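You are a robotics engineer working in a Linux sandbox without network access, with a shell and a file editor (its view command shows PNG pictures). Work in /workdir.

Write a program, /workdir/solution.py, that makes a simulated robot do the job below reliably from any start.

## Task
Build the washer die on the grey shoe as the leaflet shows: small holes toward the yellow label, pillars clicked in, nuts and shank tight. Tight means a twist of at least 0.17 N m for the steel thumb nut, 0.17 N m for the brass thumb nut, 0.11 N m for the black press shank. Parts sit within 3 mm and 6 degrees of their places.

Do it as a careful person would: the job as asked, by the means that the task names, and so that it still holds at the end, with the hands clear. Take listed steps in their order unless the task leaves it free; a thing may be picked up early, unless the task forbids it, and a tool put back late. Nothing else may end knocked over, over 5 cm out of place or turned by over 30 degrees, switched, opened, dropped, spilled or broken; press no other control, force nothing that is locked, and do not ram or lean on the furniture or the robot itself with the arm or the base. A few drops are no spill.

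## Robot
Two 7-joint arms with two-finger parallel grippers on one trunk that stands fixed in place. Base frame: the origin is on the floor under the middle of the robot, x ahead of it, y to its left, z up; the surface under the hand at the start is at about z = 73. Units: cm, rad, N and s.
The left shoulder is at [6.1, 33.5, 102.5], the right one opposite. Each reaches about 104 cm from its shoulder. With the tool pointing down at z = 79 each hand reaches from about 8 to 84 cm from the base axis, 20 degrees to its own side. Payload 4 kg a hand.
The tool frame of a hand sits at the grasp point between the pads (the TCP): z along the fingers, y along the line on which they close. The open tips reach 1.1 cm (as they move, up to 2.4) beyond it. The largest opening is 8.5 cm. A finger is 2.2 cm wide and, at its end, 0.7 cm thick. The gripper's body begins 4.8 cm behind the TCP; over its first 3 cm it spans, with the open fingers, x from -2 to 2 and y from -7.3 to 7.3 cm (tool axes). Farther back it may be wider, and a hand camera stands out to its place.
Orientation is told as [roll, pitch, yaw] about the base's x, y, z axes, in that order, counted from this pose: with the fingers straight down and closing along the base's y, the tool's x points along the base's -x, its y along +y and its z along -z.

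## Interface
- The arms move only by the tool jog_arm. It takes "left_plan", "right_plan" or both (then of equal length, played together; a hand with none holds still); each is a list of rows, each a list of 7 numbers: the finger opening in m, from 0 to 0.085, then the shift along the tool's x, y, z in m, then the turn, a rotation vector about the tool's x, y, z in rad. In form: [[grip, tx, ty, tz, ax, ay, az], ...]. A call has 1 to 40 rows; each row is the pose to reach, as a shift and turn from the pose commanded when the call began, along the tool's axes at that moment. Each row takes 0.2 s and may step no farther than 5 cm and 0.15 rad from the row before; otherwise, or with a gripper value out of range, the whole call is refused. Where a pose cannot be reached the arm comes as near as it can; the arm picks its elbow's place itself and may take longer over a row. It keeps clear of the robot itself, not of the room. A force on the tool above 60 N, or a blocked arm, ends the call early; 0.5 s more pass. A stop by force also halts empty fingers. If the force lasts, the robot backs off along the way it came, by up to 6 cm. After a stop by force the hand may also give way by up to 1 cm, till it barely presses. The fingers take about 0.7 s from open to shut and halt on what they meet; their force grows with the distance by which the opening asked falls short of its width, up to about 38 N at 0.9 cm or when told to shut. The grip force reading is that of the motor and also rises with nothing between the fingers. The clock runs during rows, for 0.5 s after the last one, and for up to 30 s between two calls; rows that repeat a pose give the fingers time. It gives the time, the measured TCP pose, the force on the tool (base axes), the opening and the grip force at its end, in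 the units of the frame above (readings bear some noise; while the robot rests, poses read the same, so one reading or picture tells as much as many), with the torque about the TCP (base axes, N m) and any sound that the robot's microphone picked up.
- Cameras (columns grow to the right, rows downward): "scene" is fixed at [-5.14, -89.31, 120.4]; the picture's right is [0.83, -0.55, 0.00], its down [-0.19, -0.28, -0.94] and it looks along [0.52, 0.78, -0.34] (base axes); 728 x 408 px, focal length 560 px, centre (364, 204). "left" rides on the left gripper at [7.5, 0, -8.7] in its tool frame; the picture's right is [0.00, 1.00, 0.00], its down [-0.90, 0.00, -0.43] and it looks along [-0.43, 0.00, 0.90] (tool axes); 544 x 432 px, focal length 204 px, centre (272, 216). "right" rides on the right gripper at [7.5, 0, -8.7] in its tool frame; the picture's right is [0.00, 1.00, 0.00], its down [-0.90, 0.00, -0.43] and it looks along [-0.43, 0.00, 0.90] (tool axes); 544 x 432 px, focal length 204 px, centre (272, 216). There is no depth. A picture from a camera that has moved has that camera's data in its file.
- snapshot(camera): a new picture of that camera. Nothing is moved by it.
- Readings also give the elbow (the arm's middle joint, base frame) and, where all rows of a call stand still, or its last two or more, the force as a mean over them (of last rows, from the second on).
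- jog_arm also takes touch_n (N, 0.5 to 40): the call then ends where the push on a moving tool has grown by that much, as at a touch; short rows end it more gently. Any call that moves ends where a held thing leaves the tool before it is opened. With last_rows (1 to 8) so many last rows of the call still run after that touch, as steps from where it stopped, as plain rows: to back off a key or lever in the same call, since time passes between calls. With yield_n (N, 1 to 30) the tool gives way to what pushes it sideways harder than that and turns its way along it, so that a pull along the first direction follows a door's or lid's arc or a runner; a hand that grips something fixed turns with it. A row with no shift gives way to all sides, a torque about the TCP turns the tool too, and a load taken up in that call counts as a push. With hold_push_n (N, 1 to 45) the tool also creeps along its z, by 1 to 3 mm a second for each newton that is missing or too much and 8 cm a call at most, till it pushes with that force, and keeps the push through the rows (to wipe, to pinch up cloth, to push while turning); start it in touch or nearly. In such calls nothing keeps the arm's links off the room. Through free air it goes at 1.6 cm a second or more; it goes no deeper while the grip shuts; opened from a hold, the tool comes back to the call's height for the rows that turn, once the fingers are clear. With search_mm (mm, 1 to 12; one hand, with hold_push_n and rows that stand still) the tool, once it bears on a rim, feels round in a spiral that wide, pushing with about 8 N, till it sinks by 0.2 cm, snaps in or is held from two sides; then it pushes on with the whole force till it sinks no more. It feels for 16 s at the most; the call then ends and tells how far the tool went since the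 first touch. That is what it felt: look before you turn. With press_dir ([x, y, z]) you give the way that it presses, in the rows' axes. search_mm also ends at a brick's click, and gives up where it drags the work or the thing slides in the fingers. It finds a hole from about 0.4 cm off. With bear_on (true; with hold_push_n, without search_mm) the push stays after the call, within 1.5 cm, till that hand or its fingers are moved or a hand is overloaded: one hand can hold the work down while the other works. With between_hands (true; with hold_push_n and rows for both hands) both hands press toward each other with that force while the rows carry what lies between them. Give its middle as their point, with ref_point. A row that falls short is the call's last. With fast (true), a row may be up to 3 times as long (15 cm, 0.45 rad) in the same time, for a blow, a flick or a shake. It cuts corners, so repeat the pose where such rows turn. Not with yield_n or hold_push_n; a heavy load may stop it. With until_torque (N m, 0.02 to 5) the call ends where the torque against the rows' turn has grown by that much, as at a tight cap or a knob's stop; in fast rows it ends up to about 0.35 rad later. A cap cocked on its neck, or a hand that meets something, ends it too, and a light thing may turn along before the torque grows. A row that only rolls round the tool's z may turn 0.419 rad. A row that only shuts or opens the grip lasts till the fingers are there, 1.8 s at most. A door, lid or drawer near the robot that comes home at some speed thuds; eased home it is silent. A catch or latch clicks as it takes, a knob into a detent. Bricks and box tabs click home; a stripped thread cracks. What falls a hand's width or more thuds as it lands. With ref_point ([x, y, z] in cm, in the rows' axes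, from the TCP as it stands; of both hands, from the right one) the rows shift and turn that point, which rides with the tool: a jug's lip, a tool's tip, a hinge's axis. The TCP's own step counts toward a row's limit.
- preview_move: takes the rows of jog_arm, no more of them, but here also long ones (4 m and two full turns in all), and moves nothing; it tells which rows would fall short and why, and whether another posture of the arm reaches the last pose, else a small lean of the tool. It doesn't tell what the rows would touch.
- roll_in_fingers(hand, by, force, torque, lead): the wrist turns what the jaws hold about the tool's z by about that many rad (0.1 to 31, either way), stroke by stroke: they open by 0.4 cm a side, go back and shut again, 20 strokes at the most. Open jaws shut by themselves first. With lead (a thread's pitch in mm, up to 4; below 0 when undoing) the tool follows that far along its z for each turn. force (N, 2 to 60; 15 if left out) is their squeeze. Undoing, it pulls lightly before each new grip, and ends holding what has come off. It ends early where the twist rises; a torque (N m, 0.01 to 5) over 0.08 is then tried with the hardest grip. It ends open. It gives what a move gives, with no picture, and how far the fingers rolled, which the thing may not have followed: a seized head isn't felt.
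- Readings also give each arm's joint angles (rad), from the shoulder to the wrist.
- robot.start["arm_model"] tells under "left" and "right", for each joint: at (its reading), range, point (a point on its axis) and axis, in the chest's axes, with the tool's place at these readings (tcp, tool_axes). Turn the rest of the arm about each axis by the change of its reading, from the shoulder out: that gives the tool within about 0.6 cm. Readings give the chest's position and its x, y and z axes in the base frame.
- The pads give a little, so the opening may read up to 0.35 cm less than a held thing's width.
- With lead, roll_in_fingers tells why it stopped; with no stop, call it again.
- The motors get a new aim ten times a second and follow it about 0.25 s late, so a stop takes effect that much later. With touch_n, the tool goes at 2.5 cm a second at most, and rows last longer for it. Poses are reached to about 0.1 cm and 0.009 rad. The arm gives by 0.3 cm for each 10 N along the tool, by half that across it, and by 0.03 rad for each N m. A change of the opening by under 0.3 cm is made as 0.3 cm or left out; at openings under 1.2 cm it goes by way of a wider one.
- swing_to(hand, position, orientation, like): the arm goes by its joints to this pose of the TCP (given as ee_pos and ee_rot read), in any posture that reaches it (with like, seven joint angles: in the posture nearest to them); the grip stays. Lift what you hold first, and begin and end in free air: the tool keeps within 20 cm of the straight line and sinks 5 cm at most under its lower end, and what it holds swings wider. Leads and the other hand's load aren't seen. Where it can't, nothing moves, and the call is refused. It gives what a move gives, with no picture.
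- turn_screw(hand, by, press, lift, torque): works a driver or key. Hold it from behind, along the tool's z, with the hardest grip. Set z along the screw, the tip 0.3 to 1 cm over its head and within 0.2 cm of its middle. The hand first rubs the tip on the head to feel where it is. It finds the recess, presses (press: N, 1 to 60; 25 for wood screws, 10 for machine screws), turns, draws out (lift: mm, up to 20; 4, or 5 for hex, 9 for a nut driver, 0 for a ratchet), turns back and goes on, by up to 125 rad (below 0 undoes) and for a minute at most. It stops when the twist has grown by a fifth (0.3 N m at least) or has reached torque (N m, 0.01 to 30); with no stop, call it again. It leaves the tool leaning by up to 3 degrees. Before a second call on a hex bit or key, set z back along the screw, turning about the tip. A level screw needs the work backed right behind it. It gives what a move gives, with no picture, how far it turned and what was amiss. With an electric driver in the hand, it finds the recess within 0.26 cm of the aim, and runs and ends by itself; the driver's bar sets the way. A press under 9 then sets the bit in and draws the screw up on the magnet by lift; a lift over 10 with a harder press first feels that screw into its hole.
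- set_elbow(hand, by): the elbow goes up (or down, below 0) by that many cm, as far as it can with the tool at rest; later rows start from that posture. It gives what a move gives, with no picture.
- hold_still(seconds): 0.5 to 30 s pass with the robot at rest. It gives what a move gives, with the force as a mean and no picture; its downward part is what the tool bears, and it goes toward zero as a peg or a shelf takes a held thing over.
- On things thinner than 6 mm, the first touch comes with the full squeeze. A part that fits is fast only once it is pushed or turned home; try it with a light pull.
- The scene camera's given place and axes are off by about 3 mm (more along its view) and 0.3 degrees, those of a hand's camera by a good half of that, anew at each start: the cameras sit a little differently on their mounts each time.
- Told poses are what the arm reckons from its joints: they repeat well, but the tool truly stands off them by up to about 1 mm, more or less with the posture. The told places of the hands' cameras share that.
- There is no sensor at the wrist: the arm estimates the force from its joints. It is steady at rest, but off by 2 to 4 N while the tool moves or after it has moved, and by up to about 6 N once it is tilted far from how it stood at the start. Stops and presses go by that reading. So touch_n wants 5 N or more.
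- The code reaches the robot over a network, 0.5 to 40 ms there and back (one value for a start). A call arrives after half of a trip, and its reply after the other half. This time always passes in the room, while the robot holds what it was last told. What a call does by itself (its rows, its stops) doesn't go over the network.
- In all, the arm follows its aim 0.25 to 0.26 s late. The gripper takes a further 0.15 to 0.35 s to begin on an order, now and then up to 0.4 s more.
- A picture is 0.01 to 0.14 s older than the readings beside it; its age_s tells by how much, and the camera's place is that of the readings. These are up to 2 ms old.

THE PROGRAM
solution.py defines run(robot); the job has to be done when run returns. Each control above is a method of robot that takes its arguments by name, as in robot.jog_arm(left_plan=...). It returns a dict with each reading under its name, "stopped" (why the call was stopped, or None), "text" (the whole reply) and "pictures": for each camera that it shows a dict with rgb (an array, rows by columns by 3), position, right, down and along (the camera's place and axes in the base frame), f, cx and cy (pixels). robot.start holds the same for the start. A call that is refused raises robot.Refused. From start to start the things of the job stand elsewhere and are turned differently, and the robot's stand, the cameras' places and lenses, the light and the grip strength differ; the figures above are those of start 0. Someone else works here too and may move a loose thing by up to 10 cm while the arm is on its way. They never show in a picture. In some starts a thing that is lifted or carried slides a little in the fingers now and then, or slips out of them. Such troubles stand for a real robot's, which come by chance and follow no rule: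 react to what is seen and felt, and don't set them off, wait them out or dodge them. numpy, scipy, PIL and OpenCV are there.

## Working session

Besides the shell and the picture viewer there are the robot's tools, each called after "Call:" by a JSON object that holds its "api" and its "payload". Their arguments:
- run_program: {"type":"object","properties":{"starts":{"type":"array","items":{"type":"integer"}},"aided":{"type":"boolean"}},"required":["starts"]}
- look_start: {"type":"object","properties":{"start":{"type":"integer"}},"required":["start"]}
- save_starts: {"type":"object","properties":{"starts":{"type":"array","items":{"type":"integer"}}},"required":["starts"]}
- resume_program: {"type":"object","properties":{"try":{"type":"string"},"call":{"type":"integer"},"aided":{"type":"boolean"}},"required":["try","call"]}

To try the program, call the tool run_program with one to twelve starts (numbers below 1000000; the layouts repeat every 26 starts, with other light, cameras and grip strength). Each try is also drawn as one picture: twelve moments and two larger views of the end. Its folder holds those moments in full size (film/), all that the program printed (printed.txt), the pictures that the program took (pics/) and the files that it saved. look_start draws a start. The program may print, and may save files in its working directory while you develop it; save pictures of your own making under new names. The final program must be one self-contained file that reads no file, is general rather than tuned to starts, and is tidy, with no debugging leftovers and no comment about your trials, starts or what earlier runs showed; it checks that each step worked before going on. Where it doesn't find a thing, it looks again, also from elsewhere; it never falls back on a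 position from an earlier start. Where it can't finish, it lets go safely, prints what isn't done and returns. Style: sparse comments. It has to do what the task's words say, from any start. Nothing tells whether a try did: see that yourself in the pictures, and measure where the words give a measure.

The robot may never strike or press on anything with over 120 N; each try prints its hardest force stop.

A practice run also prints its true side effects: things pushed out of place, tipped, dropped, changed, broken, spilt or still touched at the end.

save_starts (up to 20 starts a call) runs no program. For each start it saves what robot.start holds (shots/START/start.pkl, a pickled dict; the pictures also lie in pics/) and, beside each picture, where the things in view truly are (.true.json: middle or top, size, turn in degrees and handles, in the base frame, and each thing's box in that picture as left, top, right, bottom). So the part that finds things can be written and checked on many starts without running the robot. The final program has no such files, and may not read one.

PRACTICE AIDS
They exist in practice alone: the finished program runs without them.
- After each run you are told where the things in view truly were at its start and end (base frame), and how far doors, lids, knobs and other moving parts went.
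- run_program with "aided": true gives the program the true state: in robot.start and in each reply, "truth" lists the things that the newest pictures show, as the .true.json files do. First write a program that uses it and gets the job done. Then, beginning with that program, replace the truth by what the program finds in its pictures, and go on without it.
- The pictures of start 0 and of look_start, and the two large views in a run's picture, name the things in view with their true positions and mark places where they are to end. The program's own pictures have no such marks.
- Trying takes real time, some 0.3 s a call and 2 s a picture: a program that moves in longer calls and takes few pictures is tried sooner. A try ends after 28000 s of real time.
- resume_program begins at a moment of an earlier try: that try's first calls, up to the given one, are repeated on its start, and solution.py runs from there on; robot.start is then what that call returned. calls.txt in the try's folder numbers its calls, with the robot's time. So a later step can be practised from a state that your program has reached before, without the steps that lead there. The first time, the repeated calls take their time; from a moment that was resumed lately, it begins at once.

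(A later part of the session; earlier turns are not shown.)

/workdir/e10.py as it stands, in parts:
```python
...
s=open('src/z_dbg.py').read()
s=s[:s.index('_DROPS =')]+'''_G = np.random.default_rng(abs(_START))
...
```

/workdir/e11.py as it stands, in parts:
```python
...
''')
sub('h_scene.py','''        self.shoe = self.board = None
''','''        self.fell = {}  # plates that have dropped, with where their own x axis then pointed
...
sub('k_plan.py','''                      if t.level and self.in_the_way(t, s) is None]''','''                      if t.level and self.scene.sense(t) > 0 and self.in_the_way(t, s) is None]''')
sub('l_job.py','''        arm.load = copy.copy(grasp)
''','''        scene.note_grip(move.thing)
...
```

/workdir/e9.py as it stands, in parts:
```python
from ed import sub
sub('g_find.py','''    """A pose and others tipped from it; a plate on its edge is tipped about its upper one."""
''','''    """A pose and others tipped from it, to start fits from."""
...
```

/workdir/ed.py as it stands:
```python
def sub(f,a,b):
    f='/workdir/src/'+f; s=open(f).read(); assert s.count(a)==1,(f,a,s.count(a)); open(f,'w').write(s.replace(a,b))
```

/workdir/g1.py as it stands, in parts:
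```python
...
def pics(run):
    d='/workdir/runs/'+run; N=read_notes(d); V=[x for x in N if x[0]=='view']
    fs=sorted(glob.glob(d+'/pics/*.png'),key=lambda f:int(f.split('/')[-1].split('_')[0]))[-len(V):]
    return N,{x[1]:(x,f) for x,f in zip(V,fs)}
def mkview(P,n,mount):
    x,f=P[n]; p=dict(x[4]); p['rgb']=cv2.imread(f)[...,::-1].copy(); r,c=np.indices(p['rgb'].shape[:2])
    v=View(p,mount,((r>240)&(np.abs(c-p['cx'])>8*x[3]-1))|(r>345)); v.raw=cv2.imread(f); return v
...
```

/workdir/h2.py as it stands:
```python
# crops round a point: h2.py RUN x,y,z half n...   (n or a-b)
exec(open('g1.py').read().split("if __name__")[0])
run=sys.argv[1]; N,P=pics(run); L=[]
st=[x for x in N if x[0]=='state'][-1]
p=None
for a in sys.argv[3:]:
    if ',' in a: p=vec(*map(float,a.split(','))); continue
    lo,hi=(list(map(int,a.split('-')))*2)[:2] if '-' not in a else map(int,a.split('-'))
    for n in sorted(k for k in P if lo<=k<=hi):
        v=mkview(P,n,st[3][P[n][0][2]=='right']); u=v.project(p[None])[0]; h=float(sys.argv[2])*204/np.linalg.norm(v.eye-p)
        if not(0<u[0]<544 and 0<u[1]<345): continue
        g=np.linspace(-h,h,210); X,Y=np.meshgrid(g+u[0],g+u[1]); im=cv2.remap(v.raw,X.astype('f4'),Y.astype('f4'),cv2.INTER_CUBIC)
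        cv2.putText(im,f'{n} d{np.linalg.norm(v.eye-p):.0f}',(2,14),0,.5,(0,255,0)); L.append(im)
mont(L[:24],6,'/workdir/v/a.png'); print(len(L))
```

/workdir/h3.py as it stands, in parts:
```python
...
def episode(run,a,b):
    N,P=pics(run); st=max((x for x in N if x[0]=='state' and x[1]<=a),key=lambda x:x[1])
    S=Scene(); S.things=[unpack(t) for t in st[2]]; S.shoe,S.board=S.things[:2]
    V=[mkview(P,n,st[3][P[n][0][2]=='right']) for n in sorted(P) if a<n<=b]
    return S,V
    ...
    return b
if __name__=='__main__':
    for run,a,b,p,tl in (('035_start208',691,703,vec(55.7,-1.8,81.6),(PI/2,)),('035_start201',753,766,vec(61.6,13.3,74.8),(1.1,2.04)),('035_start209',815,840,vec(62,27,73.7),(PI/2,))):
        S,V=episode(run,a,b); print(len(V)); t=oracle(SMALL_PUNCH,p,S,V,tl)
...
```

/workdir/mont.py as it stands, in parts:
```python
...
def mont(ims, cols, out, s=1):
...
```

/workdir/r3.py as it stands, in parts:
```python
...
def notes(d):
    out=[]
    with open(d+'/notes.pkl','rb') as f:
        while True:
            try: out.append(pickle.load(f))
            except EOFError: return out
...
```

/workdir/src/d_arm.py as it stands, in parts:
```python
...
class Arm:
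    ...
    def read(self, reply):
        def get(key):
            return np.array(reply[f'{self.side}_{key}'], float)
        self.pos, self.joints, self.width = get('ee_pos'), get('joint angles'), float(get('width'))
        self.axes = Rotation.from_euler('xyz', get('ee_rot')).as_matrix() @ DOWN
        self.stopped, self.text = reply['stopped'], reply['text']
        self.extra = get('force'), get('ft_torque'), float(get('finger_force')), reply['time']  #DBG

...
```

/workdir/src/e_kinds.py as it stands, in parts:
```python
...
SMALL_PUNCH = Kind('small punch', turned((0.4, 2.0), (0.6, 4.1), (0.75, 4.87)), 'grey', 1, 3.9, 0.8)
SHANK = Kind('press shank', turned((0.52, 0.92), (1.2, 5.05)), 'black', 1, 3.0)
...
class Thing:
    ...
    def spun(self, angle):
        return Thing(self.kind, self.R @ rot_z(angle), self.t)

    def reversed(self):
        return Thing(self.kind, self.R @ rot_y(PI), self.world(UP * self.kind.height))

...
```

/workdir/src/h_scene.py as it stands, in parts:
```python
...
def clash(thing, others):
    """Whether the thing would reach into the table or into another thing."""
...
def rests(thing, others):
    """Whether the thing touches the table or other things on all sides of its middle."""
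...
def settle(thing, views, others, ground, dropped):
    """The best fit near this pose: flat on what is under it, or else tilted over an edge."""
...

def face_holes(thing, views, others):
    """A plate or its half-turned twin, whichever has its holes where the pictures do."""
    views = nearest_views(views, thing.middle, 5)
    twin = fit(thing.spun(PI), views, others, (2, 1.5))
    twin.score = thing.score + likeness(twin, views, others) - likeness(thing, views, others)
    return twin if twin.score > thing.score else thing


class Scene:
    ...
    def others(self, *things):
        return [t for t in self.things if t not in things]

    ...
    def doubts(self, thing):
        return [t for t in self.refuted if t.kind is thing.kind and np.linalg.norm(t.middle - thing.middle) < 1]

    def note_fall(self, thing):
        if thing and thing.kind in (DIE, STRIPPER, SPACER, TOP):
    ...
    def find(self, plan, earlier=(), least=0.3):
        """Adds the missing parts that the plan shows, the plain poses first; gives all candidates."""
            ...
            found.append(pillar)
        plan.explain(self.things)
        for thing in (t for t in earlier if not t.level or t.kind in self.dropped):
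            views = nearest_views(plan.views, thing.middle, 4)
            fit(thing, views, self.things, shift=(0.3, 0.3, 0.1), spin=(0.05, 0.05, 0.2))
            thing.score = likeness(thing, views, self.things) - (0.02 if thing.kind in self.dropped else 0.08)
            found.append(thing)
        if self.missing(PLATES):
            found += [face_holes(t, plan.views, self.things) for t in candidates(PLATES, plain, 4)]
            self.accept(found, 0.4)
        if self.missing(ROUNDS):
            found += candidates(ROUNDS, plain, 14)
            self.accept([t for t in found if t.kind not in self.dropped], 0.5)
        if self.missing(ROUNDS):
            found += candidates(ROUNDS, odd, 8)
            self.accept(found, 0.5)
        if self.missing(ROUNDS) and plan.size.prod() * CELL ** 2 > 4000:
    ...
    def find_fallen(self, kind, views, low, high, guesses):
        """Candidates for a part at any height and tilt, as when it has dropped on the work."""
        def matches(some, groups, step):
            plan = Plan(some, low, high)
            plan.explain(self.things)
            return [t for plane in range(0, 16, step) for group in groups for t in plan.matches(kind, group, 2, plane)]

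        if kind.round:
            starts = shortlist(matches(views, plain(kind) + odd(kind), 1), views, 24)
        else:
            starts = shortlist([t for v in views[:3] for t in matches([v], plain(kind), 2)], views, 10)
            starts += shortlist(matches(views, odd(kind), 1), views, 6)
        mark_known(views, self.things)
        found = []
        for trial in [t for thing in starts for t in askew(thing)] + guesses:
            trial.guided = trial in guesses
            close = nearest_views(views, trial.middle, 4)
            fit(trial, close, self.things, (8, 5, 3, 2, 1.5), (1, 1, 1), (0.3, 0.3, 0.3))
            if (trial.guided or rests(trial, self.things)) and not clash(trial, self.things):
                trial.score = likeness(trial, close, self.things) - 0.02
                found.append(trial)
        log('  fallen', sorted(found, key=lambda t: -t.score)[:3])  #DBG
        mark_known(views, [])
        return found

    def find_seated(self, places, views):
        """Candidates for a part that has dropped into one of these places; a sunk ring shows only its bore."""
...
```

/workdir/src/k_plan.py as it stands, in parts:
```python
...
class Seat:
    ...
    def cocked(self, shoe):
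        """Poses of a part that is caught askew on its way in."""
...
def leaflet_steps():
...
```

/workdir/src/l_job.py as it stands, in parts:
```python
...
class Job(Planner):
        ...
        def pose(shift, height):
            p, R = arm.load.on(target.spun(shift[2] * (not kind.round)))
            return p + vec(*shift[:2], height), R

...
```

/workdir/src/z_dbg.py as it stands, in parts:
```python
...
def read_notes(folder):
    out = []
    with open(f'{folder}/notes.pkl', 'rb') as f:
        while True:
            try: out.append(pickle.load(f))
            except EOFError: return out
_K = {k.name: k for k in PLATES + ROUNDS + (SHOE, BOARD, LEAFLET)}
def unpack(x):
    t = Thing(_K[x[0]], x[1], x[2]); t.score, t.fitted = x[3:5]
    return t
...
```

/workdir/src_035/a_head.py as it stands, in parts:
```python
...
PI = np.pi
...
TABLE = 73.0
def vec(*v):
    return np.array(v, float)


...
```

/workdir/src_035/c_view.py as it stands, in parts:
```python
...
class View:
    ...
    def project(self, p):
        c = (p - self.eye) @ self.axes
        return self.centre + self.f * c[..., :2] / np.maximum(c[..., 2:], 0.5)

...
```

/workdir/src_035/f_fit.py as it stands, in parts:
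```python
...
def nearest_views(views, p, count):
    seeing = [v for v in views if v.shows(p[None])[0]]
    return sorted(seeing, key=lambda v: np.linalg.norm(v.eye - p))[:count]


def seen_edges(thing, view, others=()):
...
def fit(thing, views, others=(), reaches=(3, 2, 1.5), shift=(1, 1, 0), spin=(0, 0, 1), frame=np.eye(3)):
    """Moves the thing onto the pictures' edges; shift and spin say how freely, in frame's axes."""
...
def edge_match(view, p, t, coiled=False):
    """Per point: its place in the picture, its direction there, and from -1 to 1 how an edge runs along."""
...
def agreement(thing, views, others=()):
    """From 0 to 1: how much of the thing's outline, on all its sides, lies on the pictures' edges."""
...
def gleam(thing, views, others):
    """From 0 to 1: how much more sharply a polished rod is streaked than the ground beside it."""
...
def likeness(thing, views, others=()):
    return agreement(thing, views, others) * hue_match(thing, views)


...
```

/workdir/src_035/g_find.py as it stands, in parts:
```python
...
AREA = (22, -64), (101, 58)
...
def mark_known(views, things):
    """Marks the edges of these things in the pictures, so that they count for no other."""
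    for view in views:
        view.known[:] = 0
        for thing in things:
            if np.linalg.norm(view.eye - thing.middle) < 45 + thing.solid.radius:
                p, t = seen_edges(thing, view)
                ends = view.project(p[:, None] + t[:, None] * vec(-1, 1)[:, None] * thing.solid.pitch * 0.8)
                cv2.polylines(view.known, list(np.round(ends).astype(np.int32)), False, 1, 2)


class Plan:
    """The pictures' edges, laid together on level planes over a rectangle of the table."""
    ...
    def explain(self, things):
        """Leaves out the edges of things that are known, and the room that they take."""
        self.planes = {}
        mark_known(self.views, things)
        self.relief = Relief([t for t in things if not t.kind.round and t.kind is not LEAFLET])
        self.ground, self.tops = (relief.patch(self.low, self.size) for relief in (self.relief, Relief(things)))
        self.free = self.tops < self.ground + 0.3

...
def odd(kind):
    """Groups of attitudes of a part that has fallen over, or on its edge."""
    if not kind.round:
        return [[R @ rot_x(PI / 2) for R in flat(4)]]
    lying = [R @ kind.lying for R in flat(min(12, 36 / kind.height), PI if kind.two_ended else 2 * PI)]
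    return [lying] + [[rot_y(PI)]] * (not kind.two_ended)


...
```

```bash
cd /workdir && sed -n 1,60p src/f_fit.py; cat > h4.py <<'EOF'
from h3 import *
def draw(v,t,others,half=4.5):
    p=t.middle; u=v.project(p[None])[0]; h=half*204/np.linalg.norm(v.eye-p); n=250
    g=np.linspace(-h,h,n); X,Y=np.meshgrid(g+u[0],g+u[1]); X=X.astype('f4');Y=Y.astype('f4'); im=cv2.remap(v.raw,X,Y,cv2.INTER_CUBIC)
    k=cv2.remap(v.known.astype('f4'),X,Y,cv2.INTER_NEAREST)>0; im[k]=im[k]*.7+vec(0,0,76)
    q,tt=seen_edges(t,v,others)
    if len(q):
      uv,d,m=edge_match(v,q,tt)
      for a,b in zip((uv-u+h)/(2*h)*(n-1),m): cv2.circle(im,tuple(map(int,a)),1,(0,255,0) if b>.4 else (255,0,255),-1)
    cv2.putText(im,'%.2f %.2f'%(agreement(t,[v],others),gleam(t,[v],others)),(2,14),0,.5,(0,255,0)); return im
if __name__=='__main__':
  L=[]
  for run,a,b,p in (('035_start208',691,703,vec(55.7,-1.8,81.6)),('035_start201',753,766,vec(61.6,13.3,74.8)),('035_start209',815,840,vec(62,27,73.7))):
    S,V=episode(run,a,b); plan=Plan(V,p[:2]-15,p[:2]+15); plan.explain(S.things)
    t=next(x for x in plan.matches(SMALL_PUNCH,odd(SMALL_PUNCH)[0],40) if np.linalg.norm((x.middle-p)[:2])<2.5)
    t=settle(t,V,S.things,plan.relief,{SMALL_PUNCH:0}); print(t,clash(t,S.things))
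    L+=[draw(v,t,S.things) for v in nearest_views(V,t.middle,5)]
  mont(L,5,'/workdir/v/a.png')
EOF
python3 h4.py
```

```text
# ---------------------------------------------------------------- fitting

def nearest_views(views, p, count):
    seeing = [v for v in views if v.shows(p[None])[0]]
    return sorted(seeing, key=lambda v: np.linalg.norm(v.eye - p))[:count]


def seen_edges(thing, view, others=()):
    p, t = thing.solid.edges(thing.local(view.eye))
    p, t = thing.world(p), t @ thing.R.T
    keep = view.shows(p)
    way = unit(view.eye - thing.middle)
    for other in others:
        off = other.middle - thing.middle
        apart = np.linalg.norm(off - way * max(0, off @ way))
        if other is not thing and keep.any() and apart < thing.solid.radius + other.solid.radius:
            keep[keep] = ~other.solid.hides(other.local(p[keep]), other.local(view.eye))
    return p[keep], t[keep]


def seen_share(thing, view, others):
    return len(seen_edges(thing, view, others)[0]) / len(thing.solid.edges(thing.local(view.eye))[0])


def edge_rows(view, p, t, reach, coiled=False):
    """Per edge point: the change of its picture offset per cm of shift, the offset, the weight."""
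    normal, offset, strength = view.edge_offsets(p, t, reach, coiled)
    c = (p - view.eye) @ view.axes
    rate = np.c_[normal, -(normal * c[:, :2]).sum(1) / c[:, 2]] * view.f / c[:, 2:]
    return rate @ view.axes.T, offset, strength


def robust_step(J, r, w, prior, moved, scale):
    step = np.zeros(J.shape[1])
    for _ in range(4):
        weights = w / (1 + ((r - J @ step) / scale) ** 2)
        step = np.linalg.solve(J.T @ (J * weights[:, None]) + np.diag(prior ** -2.0),
                               J.T @ (weights * r) - moved / prior ** 2)
    return step


def fit(thing, views, others=(), reaches=(3, 2, 1.5), shift=(1, 1, 0), spin=(0, 0, 1), frame=np.eye(3)):
    """Moves the thing onto the pictures' edges; shift and spin say how freely, in frame's axes."""
    prior, moved = np.r_[shift, spin] + 1e-5, np.zeros(6)
    for reach in reaches:
        middle, rows = thing.middle, []
        for view in views:
            p, t = seen_edges(thing, view, others)
            if len(p) > 3:
                rate, offset, strength = edge_rows(view, p, t, reach, thing.solid.coiled)
                rows.append(np.c_[rate @ frame, np.cross(p - middle, rate) @ frame, offset, strength])
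        if not rows:
            break
        rows = np.vstack(rows)
        step = robust_step(rows[:, :6], rows[:, 6], rows[:, 7], prior, moved, 0.3 * reach)
        moved += step
        thing.R = turn(frame @ step[3:]) @ thing.R
        thing.t = middle + frame @ step[:3] - thing.R @ thing.solid.middle
    return thing

<small punch [54.85 -1.74 81.63] tilt 86 yaw -95.1 s 0.08> False
<small punch [62.15 13.43 73.63] tilt 86 yaw -177.6 s 0.00> True
<small punch [61.86 27.56 73.63] tilt 86 yaw -163.8 s 0.00> True
```

View /workdir/v/a.png

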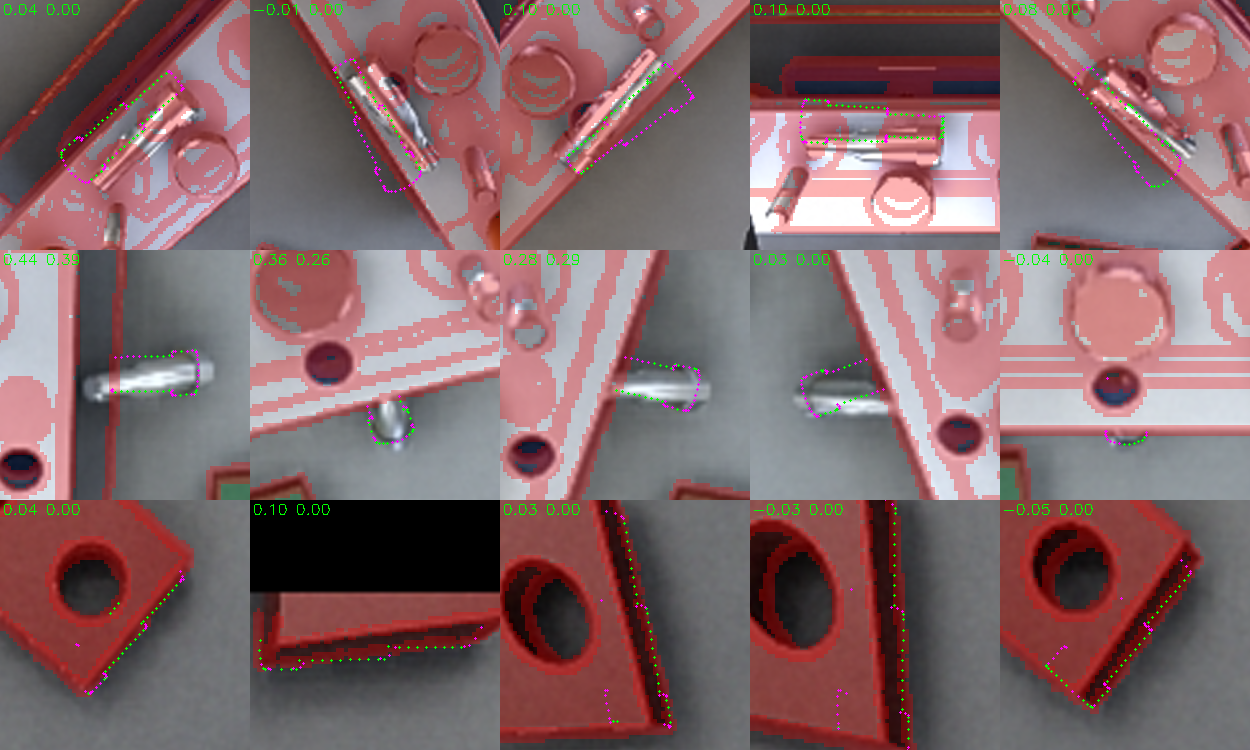

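```bash
cd /workdir && cat > e12.py <<'EOF'
from ed import sub
sub('g_find.py','''    for view in views:
        view.known[:] = 0
''','''    work = [thing for thing in things if thing.fitted]
    for view in views:
        view.known[:] = 0
''')
sub('g_find.py','''                p, t = seen_edges(thing, view)
''','''                p, t = seen_edges(thing, view, work)
''')
EOF
python3 e12.py; python3 h3.py | grep oracle | sed 's/small punch/sp/g' | cut -c1-230; python3 h4.py
cat > h5.py <<'EOF'
# twin check at every pick of a one-ended round part in the debug runs
from h3 import *
for run in sorted(os.listdir('runs')):
    if not run.startswith(tuple(sys.argv[1:])) or not os.path.exists(f'runs/{run}/notes.pkl'): continue
    N,P=pics(run)
    for x in N:
        if x[0]=='pick' and x[7] and _K[x[7][0]].round and not _K[x[7][0]].two_ended:
            t=unpack(x[7]); 
            if t.tilt<.2 and t.score>.3 or t.kind is SHANK and t.score>.6: continue
            v=[mkview(P,x[1],x[5])]; O=[unpack(o) for o in x[8]]; O=[o for o in O if o.kind is not t.kind or np.linalg.norm(o.middle-t.middle)>2]
            w=fit(t.reversed(),v,O,(8,5,3,2,1.5))
            print(run[-7:],x[1],t.kind.name,'tilt %.0f'%np.degrees(t.tilt),'%.2f twin %.2f'%(likeness(t,v,O),likeness(w,v,O)))
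EOF
python3 h5.py 035 029 | cut -c1-80
```

```text
oracle <sp [55.67 -1.84 81.57] tilt 85 yaw 90.9 s 0.35> [-0.04  1.    0.09] hue 1.0 gleam 0.13565940613314484 clash False rests True | twin <sp [55.53 -1.71 81.69] tilt 105 yaw 87.3 s 0.30>
oracle <sp [61.71 13.13 74.61] tilt 74 yaw 0.4 s 0.46> [ 0.96 -0.01  0.28] hue 1.0 gleam 0.27260440586175994 clash True rests False | twin <sp [61.96 13.24 74.22] tilt 90 yaw -93.9 s 0.30>
oracle <sp [61.91 27.5  73.19] tilt 101 yaw 45.3 s 0.04> [-0.7  -0.69 -0.2 ] hue 1.0 gleam 0.0 clash True rests True | twin <sp [61.95 27.58 73.04] tilt 96 yaw 166.8 s 0.03>
<small punch [55.67 -1.85 81.63] tilt 86 yaw 92.3 s 0.30> False
<small punch [61.48 13.98 73.63] tilt 86 yaw 17.4 s 0.00> True
<small punch [61.86 27.56 73.63] tilt 86 yaw -163.8 s 0.00> TrueTraceback (most recent call last):
  File "/workdir/h5.py", line 7, in <module>
    if x[0]=='pick' and x[7] and _K[x[7][0]].round and not _K[x[7][0]].two_ended:
                                 ^^
NameError: name '_K' is not defined
```

View /workdir/v/a.png

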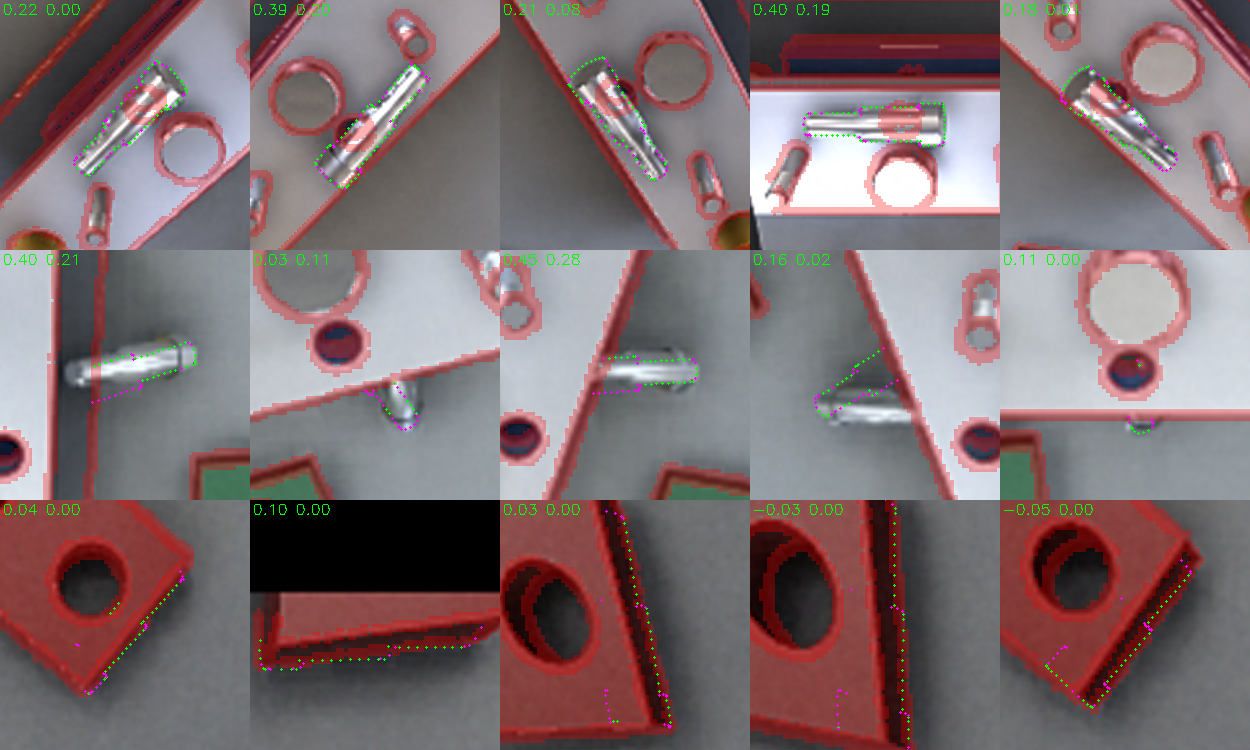

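```bash
cd /workdir && sed -i 's/^from h3 import \*/exec(open("h3.py").read().split("\\nif __name__")[0])/' h5.py && python3 h5.py 035 029 025 2>&1 | grep -v shank | cut -c1-80; python3 h5.py 029 025 | grep shank | awk '{print $(NF-2), $NF}' | tr '\n' ';'
```

```text
start42 747 small punch tilt 0 0.29 twin 0.03
start74 500 guide bush tilt 96 0.65 twin 0.48
start77 807 small punch tilt 86 0.74 twin 0.49
tart100 647 guide bush tilt 96 0.60 twin 0.47
tart100 745 large punch tilt 0 0.29 twin 0.18
tart102 640 large punch tilt 86 0.86 twin 0.63
tart102 658 large punch tilt 90 0.44 twin 0.30
tart102 707 small punch tilt 0 0.28 twin 0.15
tart106 600 small punch tilt 0 0.25 twin 0.16
tart107 723 small punch tilt 0 0.22 twin 0.08
tart109 579 large punch tilt 0 0.25 twin 0.18
tart200 649 large punch tilt 86 0.80 twin 0.74
tart200 670 large punch tilt 90 0.73 twin 0.66
tart201 905 small punch tilt 86 0.09 twin 0.00
tart201 916 small punch tilt 63 0.48 twin 0.64
tart201 934 small punch tilt 90 0.43 twin 0.49
tart201 953 small punch tilt 0 0.02 twin 0.15
tart201 1098 small punch tilt 86 0.20 twin 0.21
tart201 1465 small punch tilt 86 0.16 twin 0.17
tart201 1764 small punch tilt 86 0.14 twin 0.04
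tart203 641 guide bush tilt 96 0.44 twin 0.25
tart203 890 large punch tilt 20 0.68 twin 0.48
tart203 909 large punch tilt 0 0.04 twin 0.01
tart203 926 large punch tilt 86 0.67 twin 0.76
tart203 944 large punch tilt 90 0.46 twin 0.41
tart204 579 guide bush tilt 96 0.69 twin 0.54
tart204 877 large punch tilt 86 0.64 twin 0.45
tart204 954 small punch tilt 86 0.59 twin 0.51
tart206 731 large punch tilt 86 0.60 twin 0.48
tart206 749 large punch tilt 90 0.33 twin 0.37
tart208 827 small punch tilt 86 0.27 twin 0.23
tart208 1130 small punch tilt 83 0.29 twin 0.29
tart208 1460 small punch tilt 83 -0.00 twin 0.00
tart208 1603 small punch tilt 86 0.27 twin 0.25
tart208 1626 small punch tilt 86 0.25 twin 0.06
tart208 1795 small punch tilt 86 0.01 twin 0.02
tart209 746 large punch tilt 86 0.67 twin 0.58
tart209 958 small punch tilt 86 0.37 twin 0.33
tart209 976 small punch tilt 90 0.00 twin 0.00
tart209 1249 small punch tilt 0 0.19 twin -0.06
tart210 625 small punch tilt 0 0.27 twin 0.10
tart211 628 large punch tilt 86 0.54 twin 0.21
tart211 649 large punch tilt 90 0.63 twin 0.58
0.54 0.25;0.50 0.06;0.58 0.19;
```

```bash
cd /workdir && for s in 203:880:1010 206:725:790 209:950:1260; do IFS=: read r a b <<< "$s"; echo == $r; awk -v a=$a -v b=$b '/checkpoint/{n=$2} n>=a&&n<=b' runs/035_start$r/log.txt | grep -E "^(FORCED|MOVE|LOST|TROUBLE|search|gone)|seen" | sed 's/small punch/sp/g;s/large punch/lp/g' | cut -c1-150; done; python3 h2.py 035_start209 6 62,27,73.7 815-958 46.8,25.9,73.7 972-990
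```

```text
== 203
MOVE <lp [65.59  8.82 77.7 ] tilt 20 yaw -2.2 s 0.37> left <lp [48.   14.   75.44] tilt 0 yaw 0.0 s 0.00> cost 3.26 slant -0.25 across -0.5 low 3.9 pl
  seen <lp [65.49  8.78 77.7 ] tilt 20 yaw 1.2 s 0.68> moved [-0.1  -0.04  0.  ]
MOVE <lp [48.02 13.99 75.44] tilt 0 yaw 0.0 s 1.00> left seat cost 0.17 slant 0 across 0 low 3.9 play 1.8
  seen <lp [48.55 14.28 75.44] tilt 0 yaw -0.0 s 0.04> moved [0.53 0.29 0.  ]
LOST the lp is not where it was
search 15 [<lp [49.5  13.74 74.08] tilt 86 yaw -22.1 s 0.71>] missing []
MOVE <lp [49.5  13.74 74.08] tilt 86 yaw -22.1 s 0.71> left <lp [46.78 11.89 74.2 ] tilt 90 yaw -120.0 s 0.00> cost 3.95 slant 1.2 across 0 low 1.3 pl
  seen <lp [49.44 13.46 74.08] tilt 86 yaw -25.3 s 0.67> moved [-0.06 -0.28 -0.  ]
MOVE <lp [46.73 11.88 74.2 ] tilt 90 yaw -120.0 s 1.00> left <lp [48.   14.   75.44] tilt 0 yaw -135.0 s 0.00> cost 3.51 slant 0.68 across -0.7 low 1.
  seen <lp [46.68 12.39 74.2 ] tilt 90 yaw 55.5 s 0.46> moved [-0.05  0.51 -0.  ]
MOVE <lp [47.97 14.02 75.44] tilt 0 yaw -135.0 s 1.00> left seat cost 0.17 slant 0 across 0 low 3.9 play 1.8
  seen <lp [47.69 13.99 75.43] tilt 0 yaw -135.0 s 0.42> moved [-0.27 -0.03 -0.  ]
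LOST the lp slipped out
search 15 [<lp [47.71 13.94 75.43] tilt 0 yaw -0.0 s 0.47>] missing []
MOVE <lp [47.63 13.93 75.43] tilt 0 yaw -0.0 s 0.45> left seat cost 0.17 slant 0 across 0 low 3.9 play 1.8
  seen <lp [47.71 14.02 75.43] tilt 0 yaw -0.0 s 0.41> moved [ 0.08  0.09 -0.  ]
== 206
MOVE <lp [59.24  0.49 74.08] tilt 86 yaw 92.0 s 0.48> left <lp [46.78  3.89 74.2 ] tilt 90 yaw -120.0 s 0.00> cost 5.46 slant 1.57 across 0 low 1.33 p
  seen <lp [59.24  0.41 74.08] tilt 86 yaw 92.0 s 0.60> moved [ 0.01 -0.09 -0.  ]
MOVE <lp [46.83  3.91 74.2 ] tilt 90 yaw -120.0 s 1.00> left <lp [48.    6.   75.44] tilt 0 yaw 75.0 s 0.00> cost 3.41 slant 0.68 across -0.7 low 1.69
  seen <lp [46.59  4.02 74.2 ] tilt 90 yaw -133.6 s 0.33> moved [-0.24  0.11 -0.  ]
MOVE <lp [48.06  6.02 75.44] tilt 0 yaw 75.0 s 1.00> left seat cost 0.17 slant 0 across 0 low 3.9 play 1.8
  seen <lp [48.11  6.12 75.43] tilt 0 yaw 75.0 s 0.47> moved [ 0.05  0.1  -0.  ]
== 209
MOVE <sp [68.22 23.57 73.66] tilt 86 yaw -158.9 s 0.21> left <sp [46.78 25.89 73.75] tilt 90 yaw -120.0 s 0.00> cost 3.99 slant 1.2 across -0.3 low 1.
  seen <sp [68.16 23.48 73.66] tilt 86 yaw -157.0 s 0.37> moved [-0.06 -0.1  -0.  ]
MOVE <sp [46.81 25.86 73.75] tilt 90 yaw -120.0 s 1.00> left <sp [46.   26.   75.44] tilt 0 yaw -150.0 s 0.00> cost 3.57 slant 0.68 across -0.7 low 1.
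  seen <sp [46.6  25.81 73.75] tilt 90 yaw 30.9 s 0.00> moved [-0.21 -0.05 -0.  ]
LOST the sp is not where it was
gone [<top plate [58.72 36.76 73.6 ] tilt 0 yaw 109.8 s 0.87>]
search 15 [<top plate [38.72 31.04 73.6 ] tilt 0 yaw -31.6 s 0.84>] missing ['sp']
search 24 [] missing ['sp']
search 200 [<sp [ 32.71 -59.01  73.63] tilt 86 yaw 84.6 s 0.26>] missing []
search 15 [] missing ['sp']
search 24 [] missing ['sp']
search 200 [] missing []
TROUBLE the sp stands proud
MOVE <sp [55.86  8.99 79.89] tilt 0 yaw -89.9 s 0.20> left seat cost 2.97 slant 0 across 0.35 low 3.9 play 1.8
  seen <sp [55.97  9.02 79.89] tilt 0 yaw -90.0 s 0.19> moved [0.12 0.03 0.  ]
33
```

View /workdir/v/a.png

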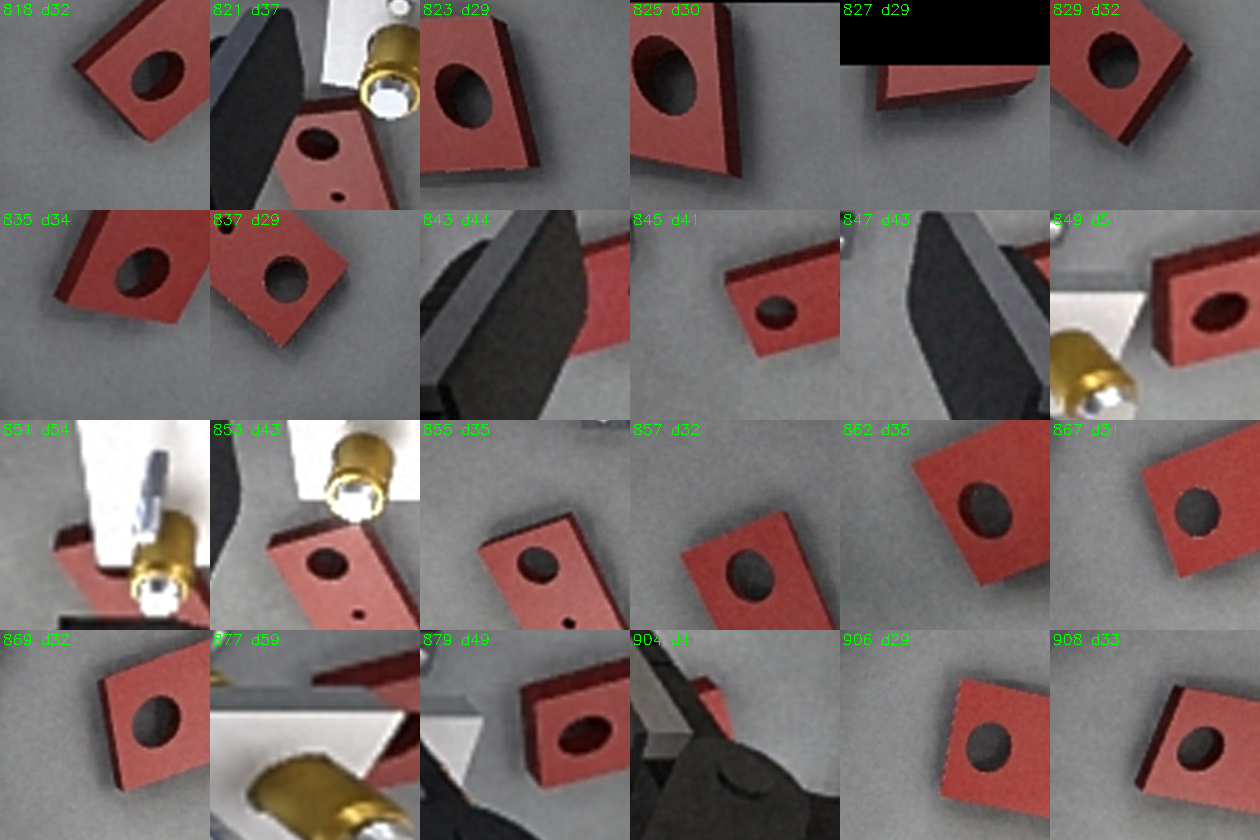

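```bash
cd /workdir && cat > e12.py <<'EOF'
from ed import sub
sub('h_scene.py','''def face_holes(thing, views, others):
    """A plate or its half-turned twin, whichever has its holes where the pictures do."""
    views = nearest_views(views, thing.middle, 5)
    twin = fit(thing.spun(PI), views, others, (2, 1.5))
''','''def right_way_round(thing, views, others):
    """A part or its end-for-end twin, whichever has its holes or its head where the pictures do."""
    views = nearest_views(views, thing.middle, 5)
    twin = fit(thing.reversed() if thing.kind.round else thing.spun(PI), views, others, (2, 1.5))
''')
sub('h_scene.py','face_holes(t, plan','right_way_round(t, plan')
sub('l_job.py','face_holes(','right_way_round(')
sub('h_scene.py','''        return [t for t in self.refuted if t.kind is thing.kind and np.linalg.norm(t.middle - thing.middle) < 1]
''','''        return [t for t in self.refuted if t.kind is thing.kind and np.linalg.norm(t.middle - thing.middle) < 1
                and t.R[2, 2] * thing.R[2, 2] > -0.5]
''')
sub('h_scene.py','''                found.append(trial)
        log('  fallen',''','''                headed = kind.round and not kind.two_ended and not trial.guided and trial.score > 0.15
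                found.append(right_way_round(trial, close, self.things) if headed else trial)
        log('  fallen',''')
EOF
python3 e12.py; cat > h6.py <<'EOF'
# list / replay first-round searches of a debug run
exec(open("h3.py").read().split("\nif __name__")[0])
import re
def episodes(prefix):
    for run in sorted(r for r in os.listdir('runs') if r.startswith(prefix)):
        L=open(f'runs/{run}/log.txt').read().split('\n'); n=a=0; seen=True
        for i,l in enumerate(L):
            if m:=re.match(r'\s+#(\d+)',l): n=int(m[1])
            if l.startswith('  checkpoint'): a=int(l.split()[1])
            if l.startswith('search 15'):
                j=next((k for k in range(i,len(L)) if L[k].startswith('  checkpoint')),len(L))
                yield run,a,n,l,sum(x.startswith('search') for x in L[i:j])
def replay(run,a,b):
    S,V=episode(run,a,b); st=[x for x in read_notes('runs/'+run) if x[0]=='state' and x[1]==a][0]
    steps=leaflet_steps(); todo=[(s,x) for step,d in zip(steps,st[4]) for s,(x,dn) in zip(step,d) if not dn]
    if not st[7]: return None
    near,kind=st[7][-1]; kind=_K[kind]; seats=[s for s,x in todo if s.kind is kind is todo[0][0].kind and not x]
    near=vec(*near[:2],TABLE+1); S.dropped[kind]=near; area=np.maximum(near[:2]-15,AREA[0]),np.minimum(near[:2]+15,AREA[1])
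    known=list(S.things); found=S.find(Plan(V,*area)); seated=[]
    if not any(t.kind is kind and t.score>.55 for t in S.others(*known)):
        S.things=[t for t in S.things if t in known or t.kind is not kind]
        found+=S.find_fallen(kind,V,*area,[t for s in seats for t in s.cocked(S.shoe)])
        seated=S.find_seated([t for s in seats for t in (s.rests(S.shoe) if hasattr(s,'rests') else [s.pose(S.shoe,s.catch)])],V)
    return sorted([t for t in found+seated if t.kind is kind],key=lambda t:-t.score)[:1],seated
if __name__=='__main__':
    log=lambda *a,**k:None
    E=list(episodes(sys.argv[1])); mode=sys.argv[2]; k,m=map(int,sys.argv[3].split('/'))
    E=[e for e in E if (e[4]>1)==(mode=='bad')]
    if mode=='bad':
        firsts={}
        for e in E: firsts.setdefault((e[0],e[3].split('missing')[-1]),e)
        E=list(firsts.values())
    for e in E[k::m]:
        t0=time.time(); print(e[0][-3:],e[1],e[2],'was',e[3][10:100],e[4],'\n     now',replay(*e[:3]),'%.0fs'%(time.time()-t0),flush=True)
EOF
(timeout 560 python3 h6.py 035 bad 0/2 > o1.txt 2>&1 & timeout 560 python3 h6.py 035 bad 1/2 > o2.txt 2>&1; wait); cat o1.txt o2.txt | cut -c1-230
```

```text
200 507 519 was [] missing ['punch plate'] 2 
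     now ([<punch plate [60.67  1.53 74.39] tilt 150 yaw 0.5 s 0.06>], [<punch plate [57.3  14.01 82.02] tilt 0 yaw -90.0 s -0.02>]) 36s
201 753 764 was [] missing ['small punch'] 3 
     now ([<small punch [55.54 16.8  73.41] tilt 93 yaw 6.1 s 0.19>], [<small punch [65.78 14.09 79.57] tilt 0 yaw -89.9 s 0.09>]) 24s
203 714 726 was [] missing ['punch plate'] 2 
     now ([<punch plate [70.24 10.83 75.1 ] tilt 0 yaw 92.3 s 0.06>], [<punch plate [62.16  9.01 81.88] tilt 0 yaw -90.0 s -0.04>]) 36s
204 1053 1065 was [] missing ['top plate'] 2 
     now ([<top plate [57.16  9.08 84.02] tilt 8 yaw -89.3 s -0.02>], [<top plate [57.25  9.05 82.25] tilt 0 yaw -90.0 s -0.08>]) 11s
206 623 634 was [] missing ['punch plate'] 2 
     now ([<punch plate [55.15 10.64 75.83] tilt 87 yaw -84.4 s 0.17>], [<punch plate [62.26 14.03 81.73] tilt 0 yaw -90.0 s -0.05>]) 39s
208 691 703 was [] missing ['small punch'] 3 
     now ([<small punch [55.67 -1.84 81.57] tilt 85 yaw 89.3 s 0.32>], [<small punch [55.8  -1.   79.37] tilt 0 yaw -90.0 s -0.33>]) 24s
209 815 827 was [] missing ['small punch'] 3 
     now ([<small punch [55.92  8.98 79.49] tilt 0 yaw -89.9 s 0.21>], [<small punch [55.92  8.98 79.49] tilt 0 yaw -89.9 s 0.21>]) 19s
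200 623 635 was [] missing ['large punch'] 2 
     now ([<large punch [58.18 14.03 79.54] tilt 0 yaw -90.0 s 0.17>], [<large punch [58.18 14.03 79.54] tilt 0 yaw -90.0 s 0.17>]) 21s
203 384 397 was [] missing ['guide pillar'] 2 
     now ([<guide pillar [ 74.99 -10.    78.9 ] tilt 0 yaw 0.3 s 0.77>], [<guide pillar [62.17  1.03 78.7 ] tilt 0 yaw -90.0 s -0.05>, <guide pillar [62.16 17.01 78.78] tilt 0 yaw -90.0 s -0.00>]) 28s
204 636 648 was [<spacer plate [44.74 17.13 73.4 ] tilt 0 yaw -107.1 s 0.33>] missing ['punch plate'] 3 
     now ([<punch plate [48.21  9.11 75.9 ] tilt 0 yaw 97.3 s 0.06>], [<punch plate [57.18  9.05 81.87] tilt 0 yaw -90.0 s -0.05>]) 44s
205 622 634 was [] missing ['punch plate'] 2 
     now ([<punch plate [53.9 13.8 75.1] tilt 0 yaw 87.9 s 0.07>], [<punch plate [62.19 14.02 81.99] tilt 0 yaw -90.0 s -0.02>]) 36s
206 1020 1032 was [] missing ['press shank'] 2 
     now ([<press shank [47.2  20.12 75.85] tilt 10 yaw -0.2 s 0.22>], [<press shank [62.27 14.03 85.05] tilt 0 yaw -90.0 s -0.08>]) 26s
209 630 642 was [] missing ['punch plate'] 2 
     now ([<punch plate [44.09  8.45 75.1 ] tilt 0 yaw 79.6 s 0.07>], [<punch plate [57.25  8.99 81.9 ] tilt 0 yaw -89.9 s -0.06>]) 36s
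```

```bash
cd /workdir && cat > h7.py <<'EOF'
exec(open("h6.py").read().split("\nif __name__")[0])
for run,a,b,l,k in episodes('035'):
    st=[x for x in read_notes('runs/'+run) if x[0]=='state' and x[1]==a][0]
    if not st[7] or st[7][-1][1] not in('small punch','large punch') or b-a<11: continue
    S,V=episode(run,a,b); kind=_K[st[7][-1][1]]; seat=[s for x in leaflet_steps() for s in x if s.kind is kind][0]
    out=[]
    for up in (0,.45):
      t=seat.pose(S.shoe,up); close=nearest_views(V,t.middle,4); mark_known(close,[])
      fit(t,close,S.things,(3,2,1.5),(.03,.03,.15),(0,0,0)); s0=likeness(t,close,S.things); mark_known(close,S.things)
      out+=[t.t[2]-seat.pose(S.shoe).t[2],s0,likeness(t,close,S.things)]
    print(run[-3:],a,kind.name,np.round(out,2),l[10:60])
EOF
python3 h7.py
```

```text
200 623 large punch [0.21 0.25 0.11 0.68 0.17 0.04] [] missing ['large punch']
201 753 small punch [ 0.24  0.17 -0.02  0.41  0.13 -0.01] [] missing ['small punch']
201 953 small punch [ 0.14  0.29 -0.01  0.55  0.27  0.07] [] missing ['small punch']
201 1103 small punch [0.   0.   0.   0.45 0.   0.  ] [] missing ['small punch']
201 1323 small punch [ 0.33  0.25 -0.03  0.48  0.2  -0.06] [] missing ['small punch']
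201 1470 small punch [0.   0.   0.   0.45 0.   0.  ] [] missing ['small punch']
201 1769 small punch [0.   0.   0.   0.45 0.   0.  ] [] missing ['small punch']
203 870 large punch [0.22 0.25 0.1  0.82 0.28 0.05] [<large punch [65.63  8.74 77.74] tilt 19 yaw -0.1
203 909 large punch [0.21 0.23 0.09 0.61 0.22 0.08] [<large punch [49.5  13.74 74.08] tilt 86 yaw -22.
203 967 large punch [0.23 0.21 0.07 0.56 0.21 0.06] [<large punch [47.71 13.94 75.43] tilt 0 yaw -0.0 
204 858 large punch [0.25 0.26 0.12 0.68 0.24 0.04] [<large punch [44.23 -1.83 74.08] tilt 86 yaw -109
204 936 small punch [ 0.14  0.26 -0.02  0.52  0.12 -0.05] [<small punch [70.08 -1.39 73.63] tilt 86 yaw -91.
208 691 small punch [ 0.04 -0.25 -0.19  0.55 -0.22 -0.2 ] [] missing ['small punch']
208 832 small punch [0.   0.   0.   0.45 0.   0.  ] [] missing ['small punch']
208 1631 small punch [0.   0.   0.   0.45 0.   0.  ] [] missing ['small punch']
209 815 small punch [0.15 0.29 0.22 0.49 0.32 0.28] [] missing ['small punch']
209 976 small punch [0.14 0.24 0.15 0.42 0.34 0.31] [<top plate [38.72 31.04 73.6 ] tilt 0 yaw -31.6 s
```

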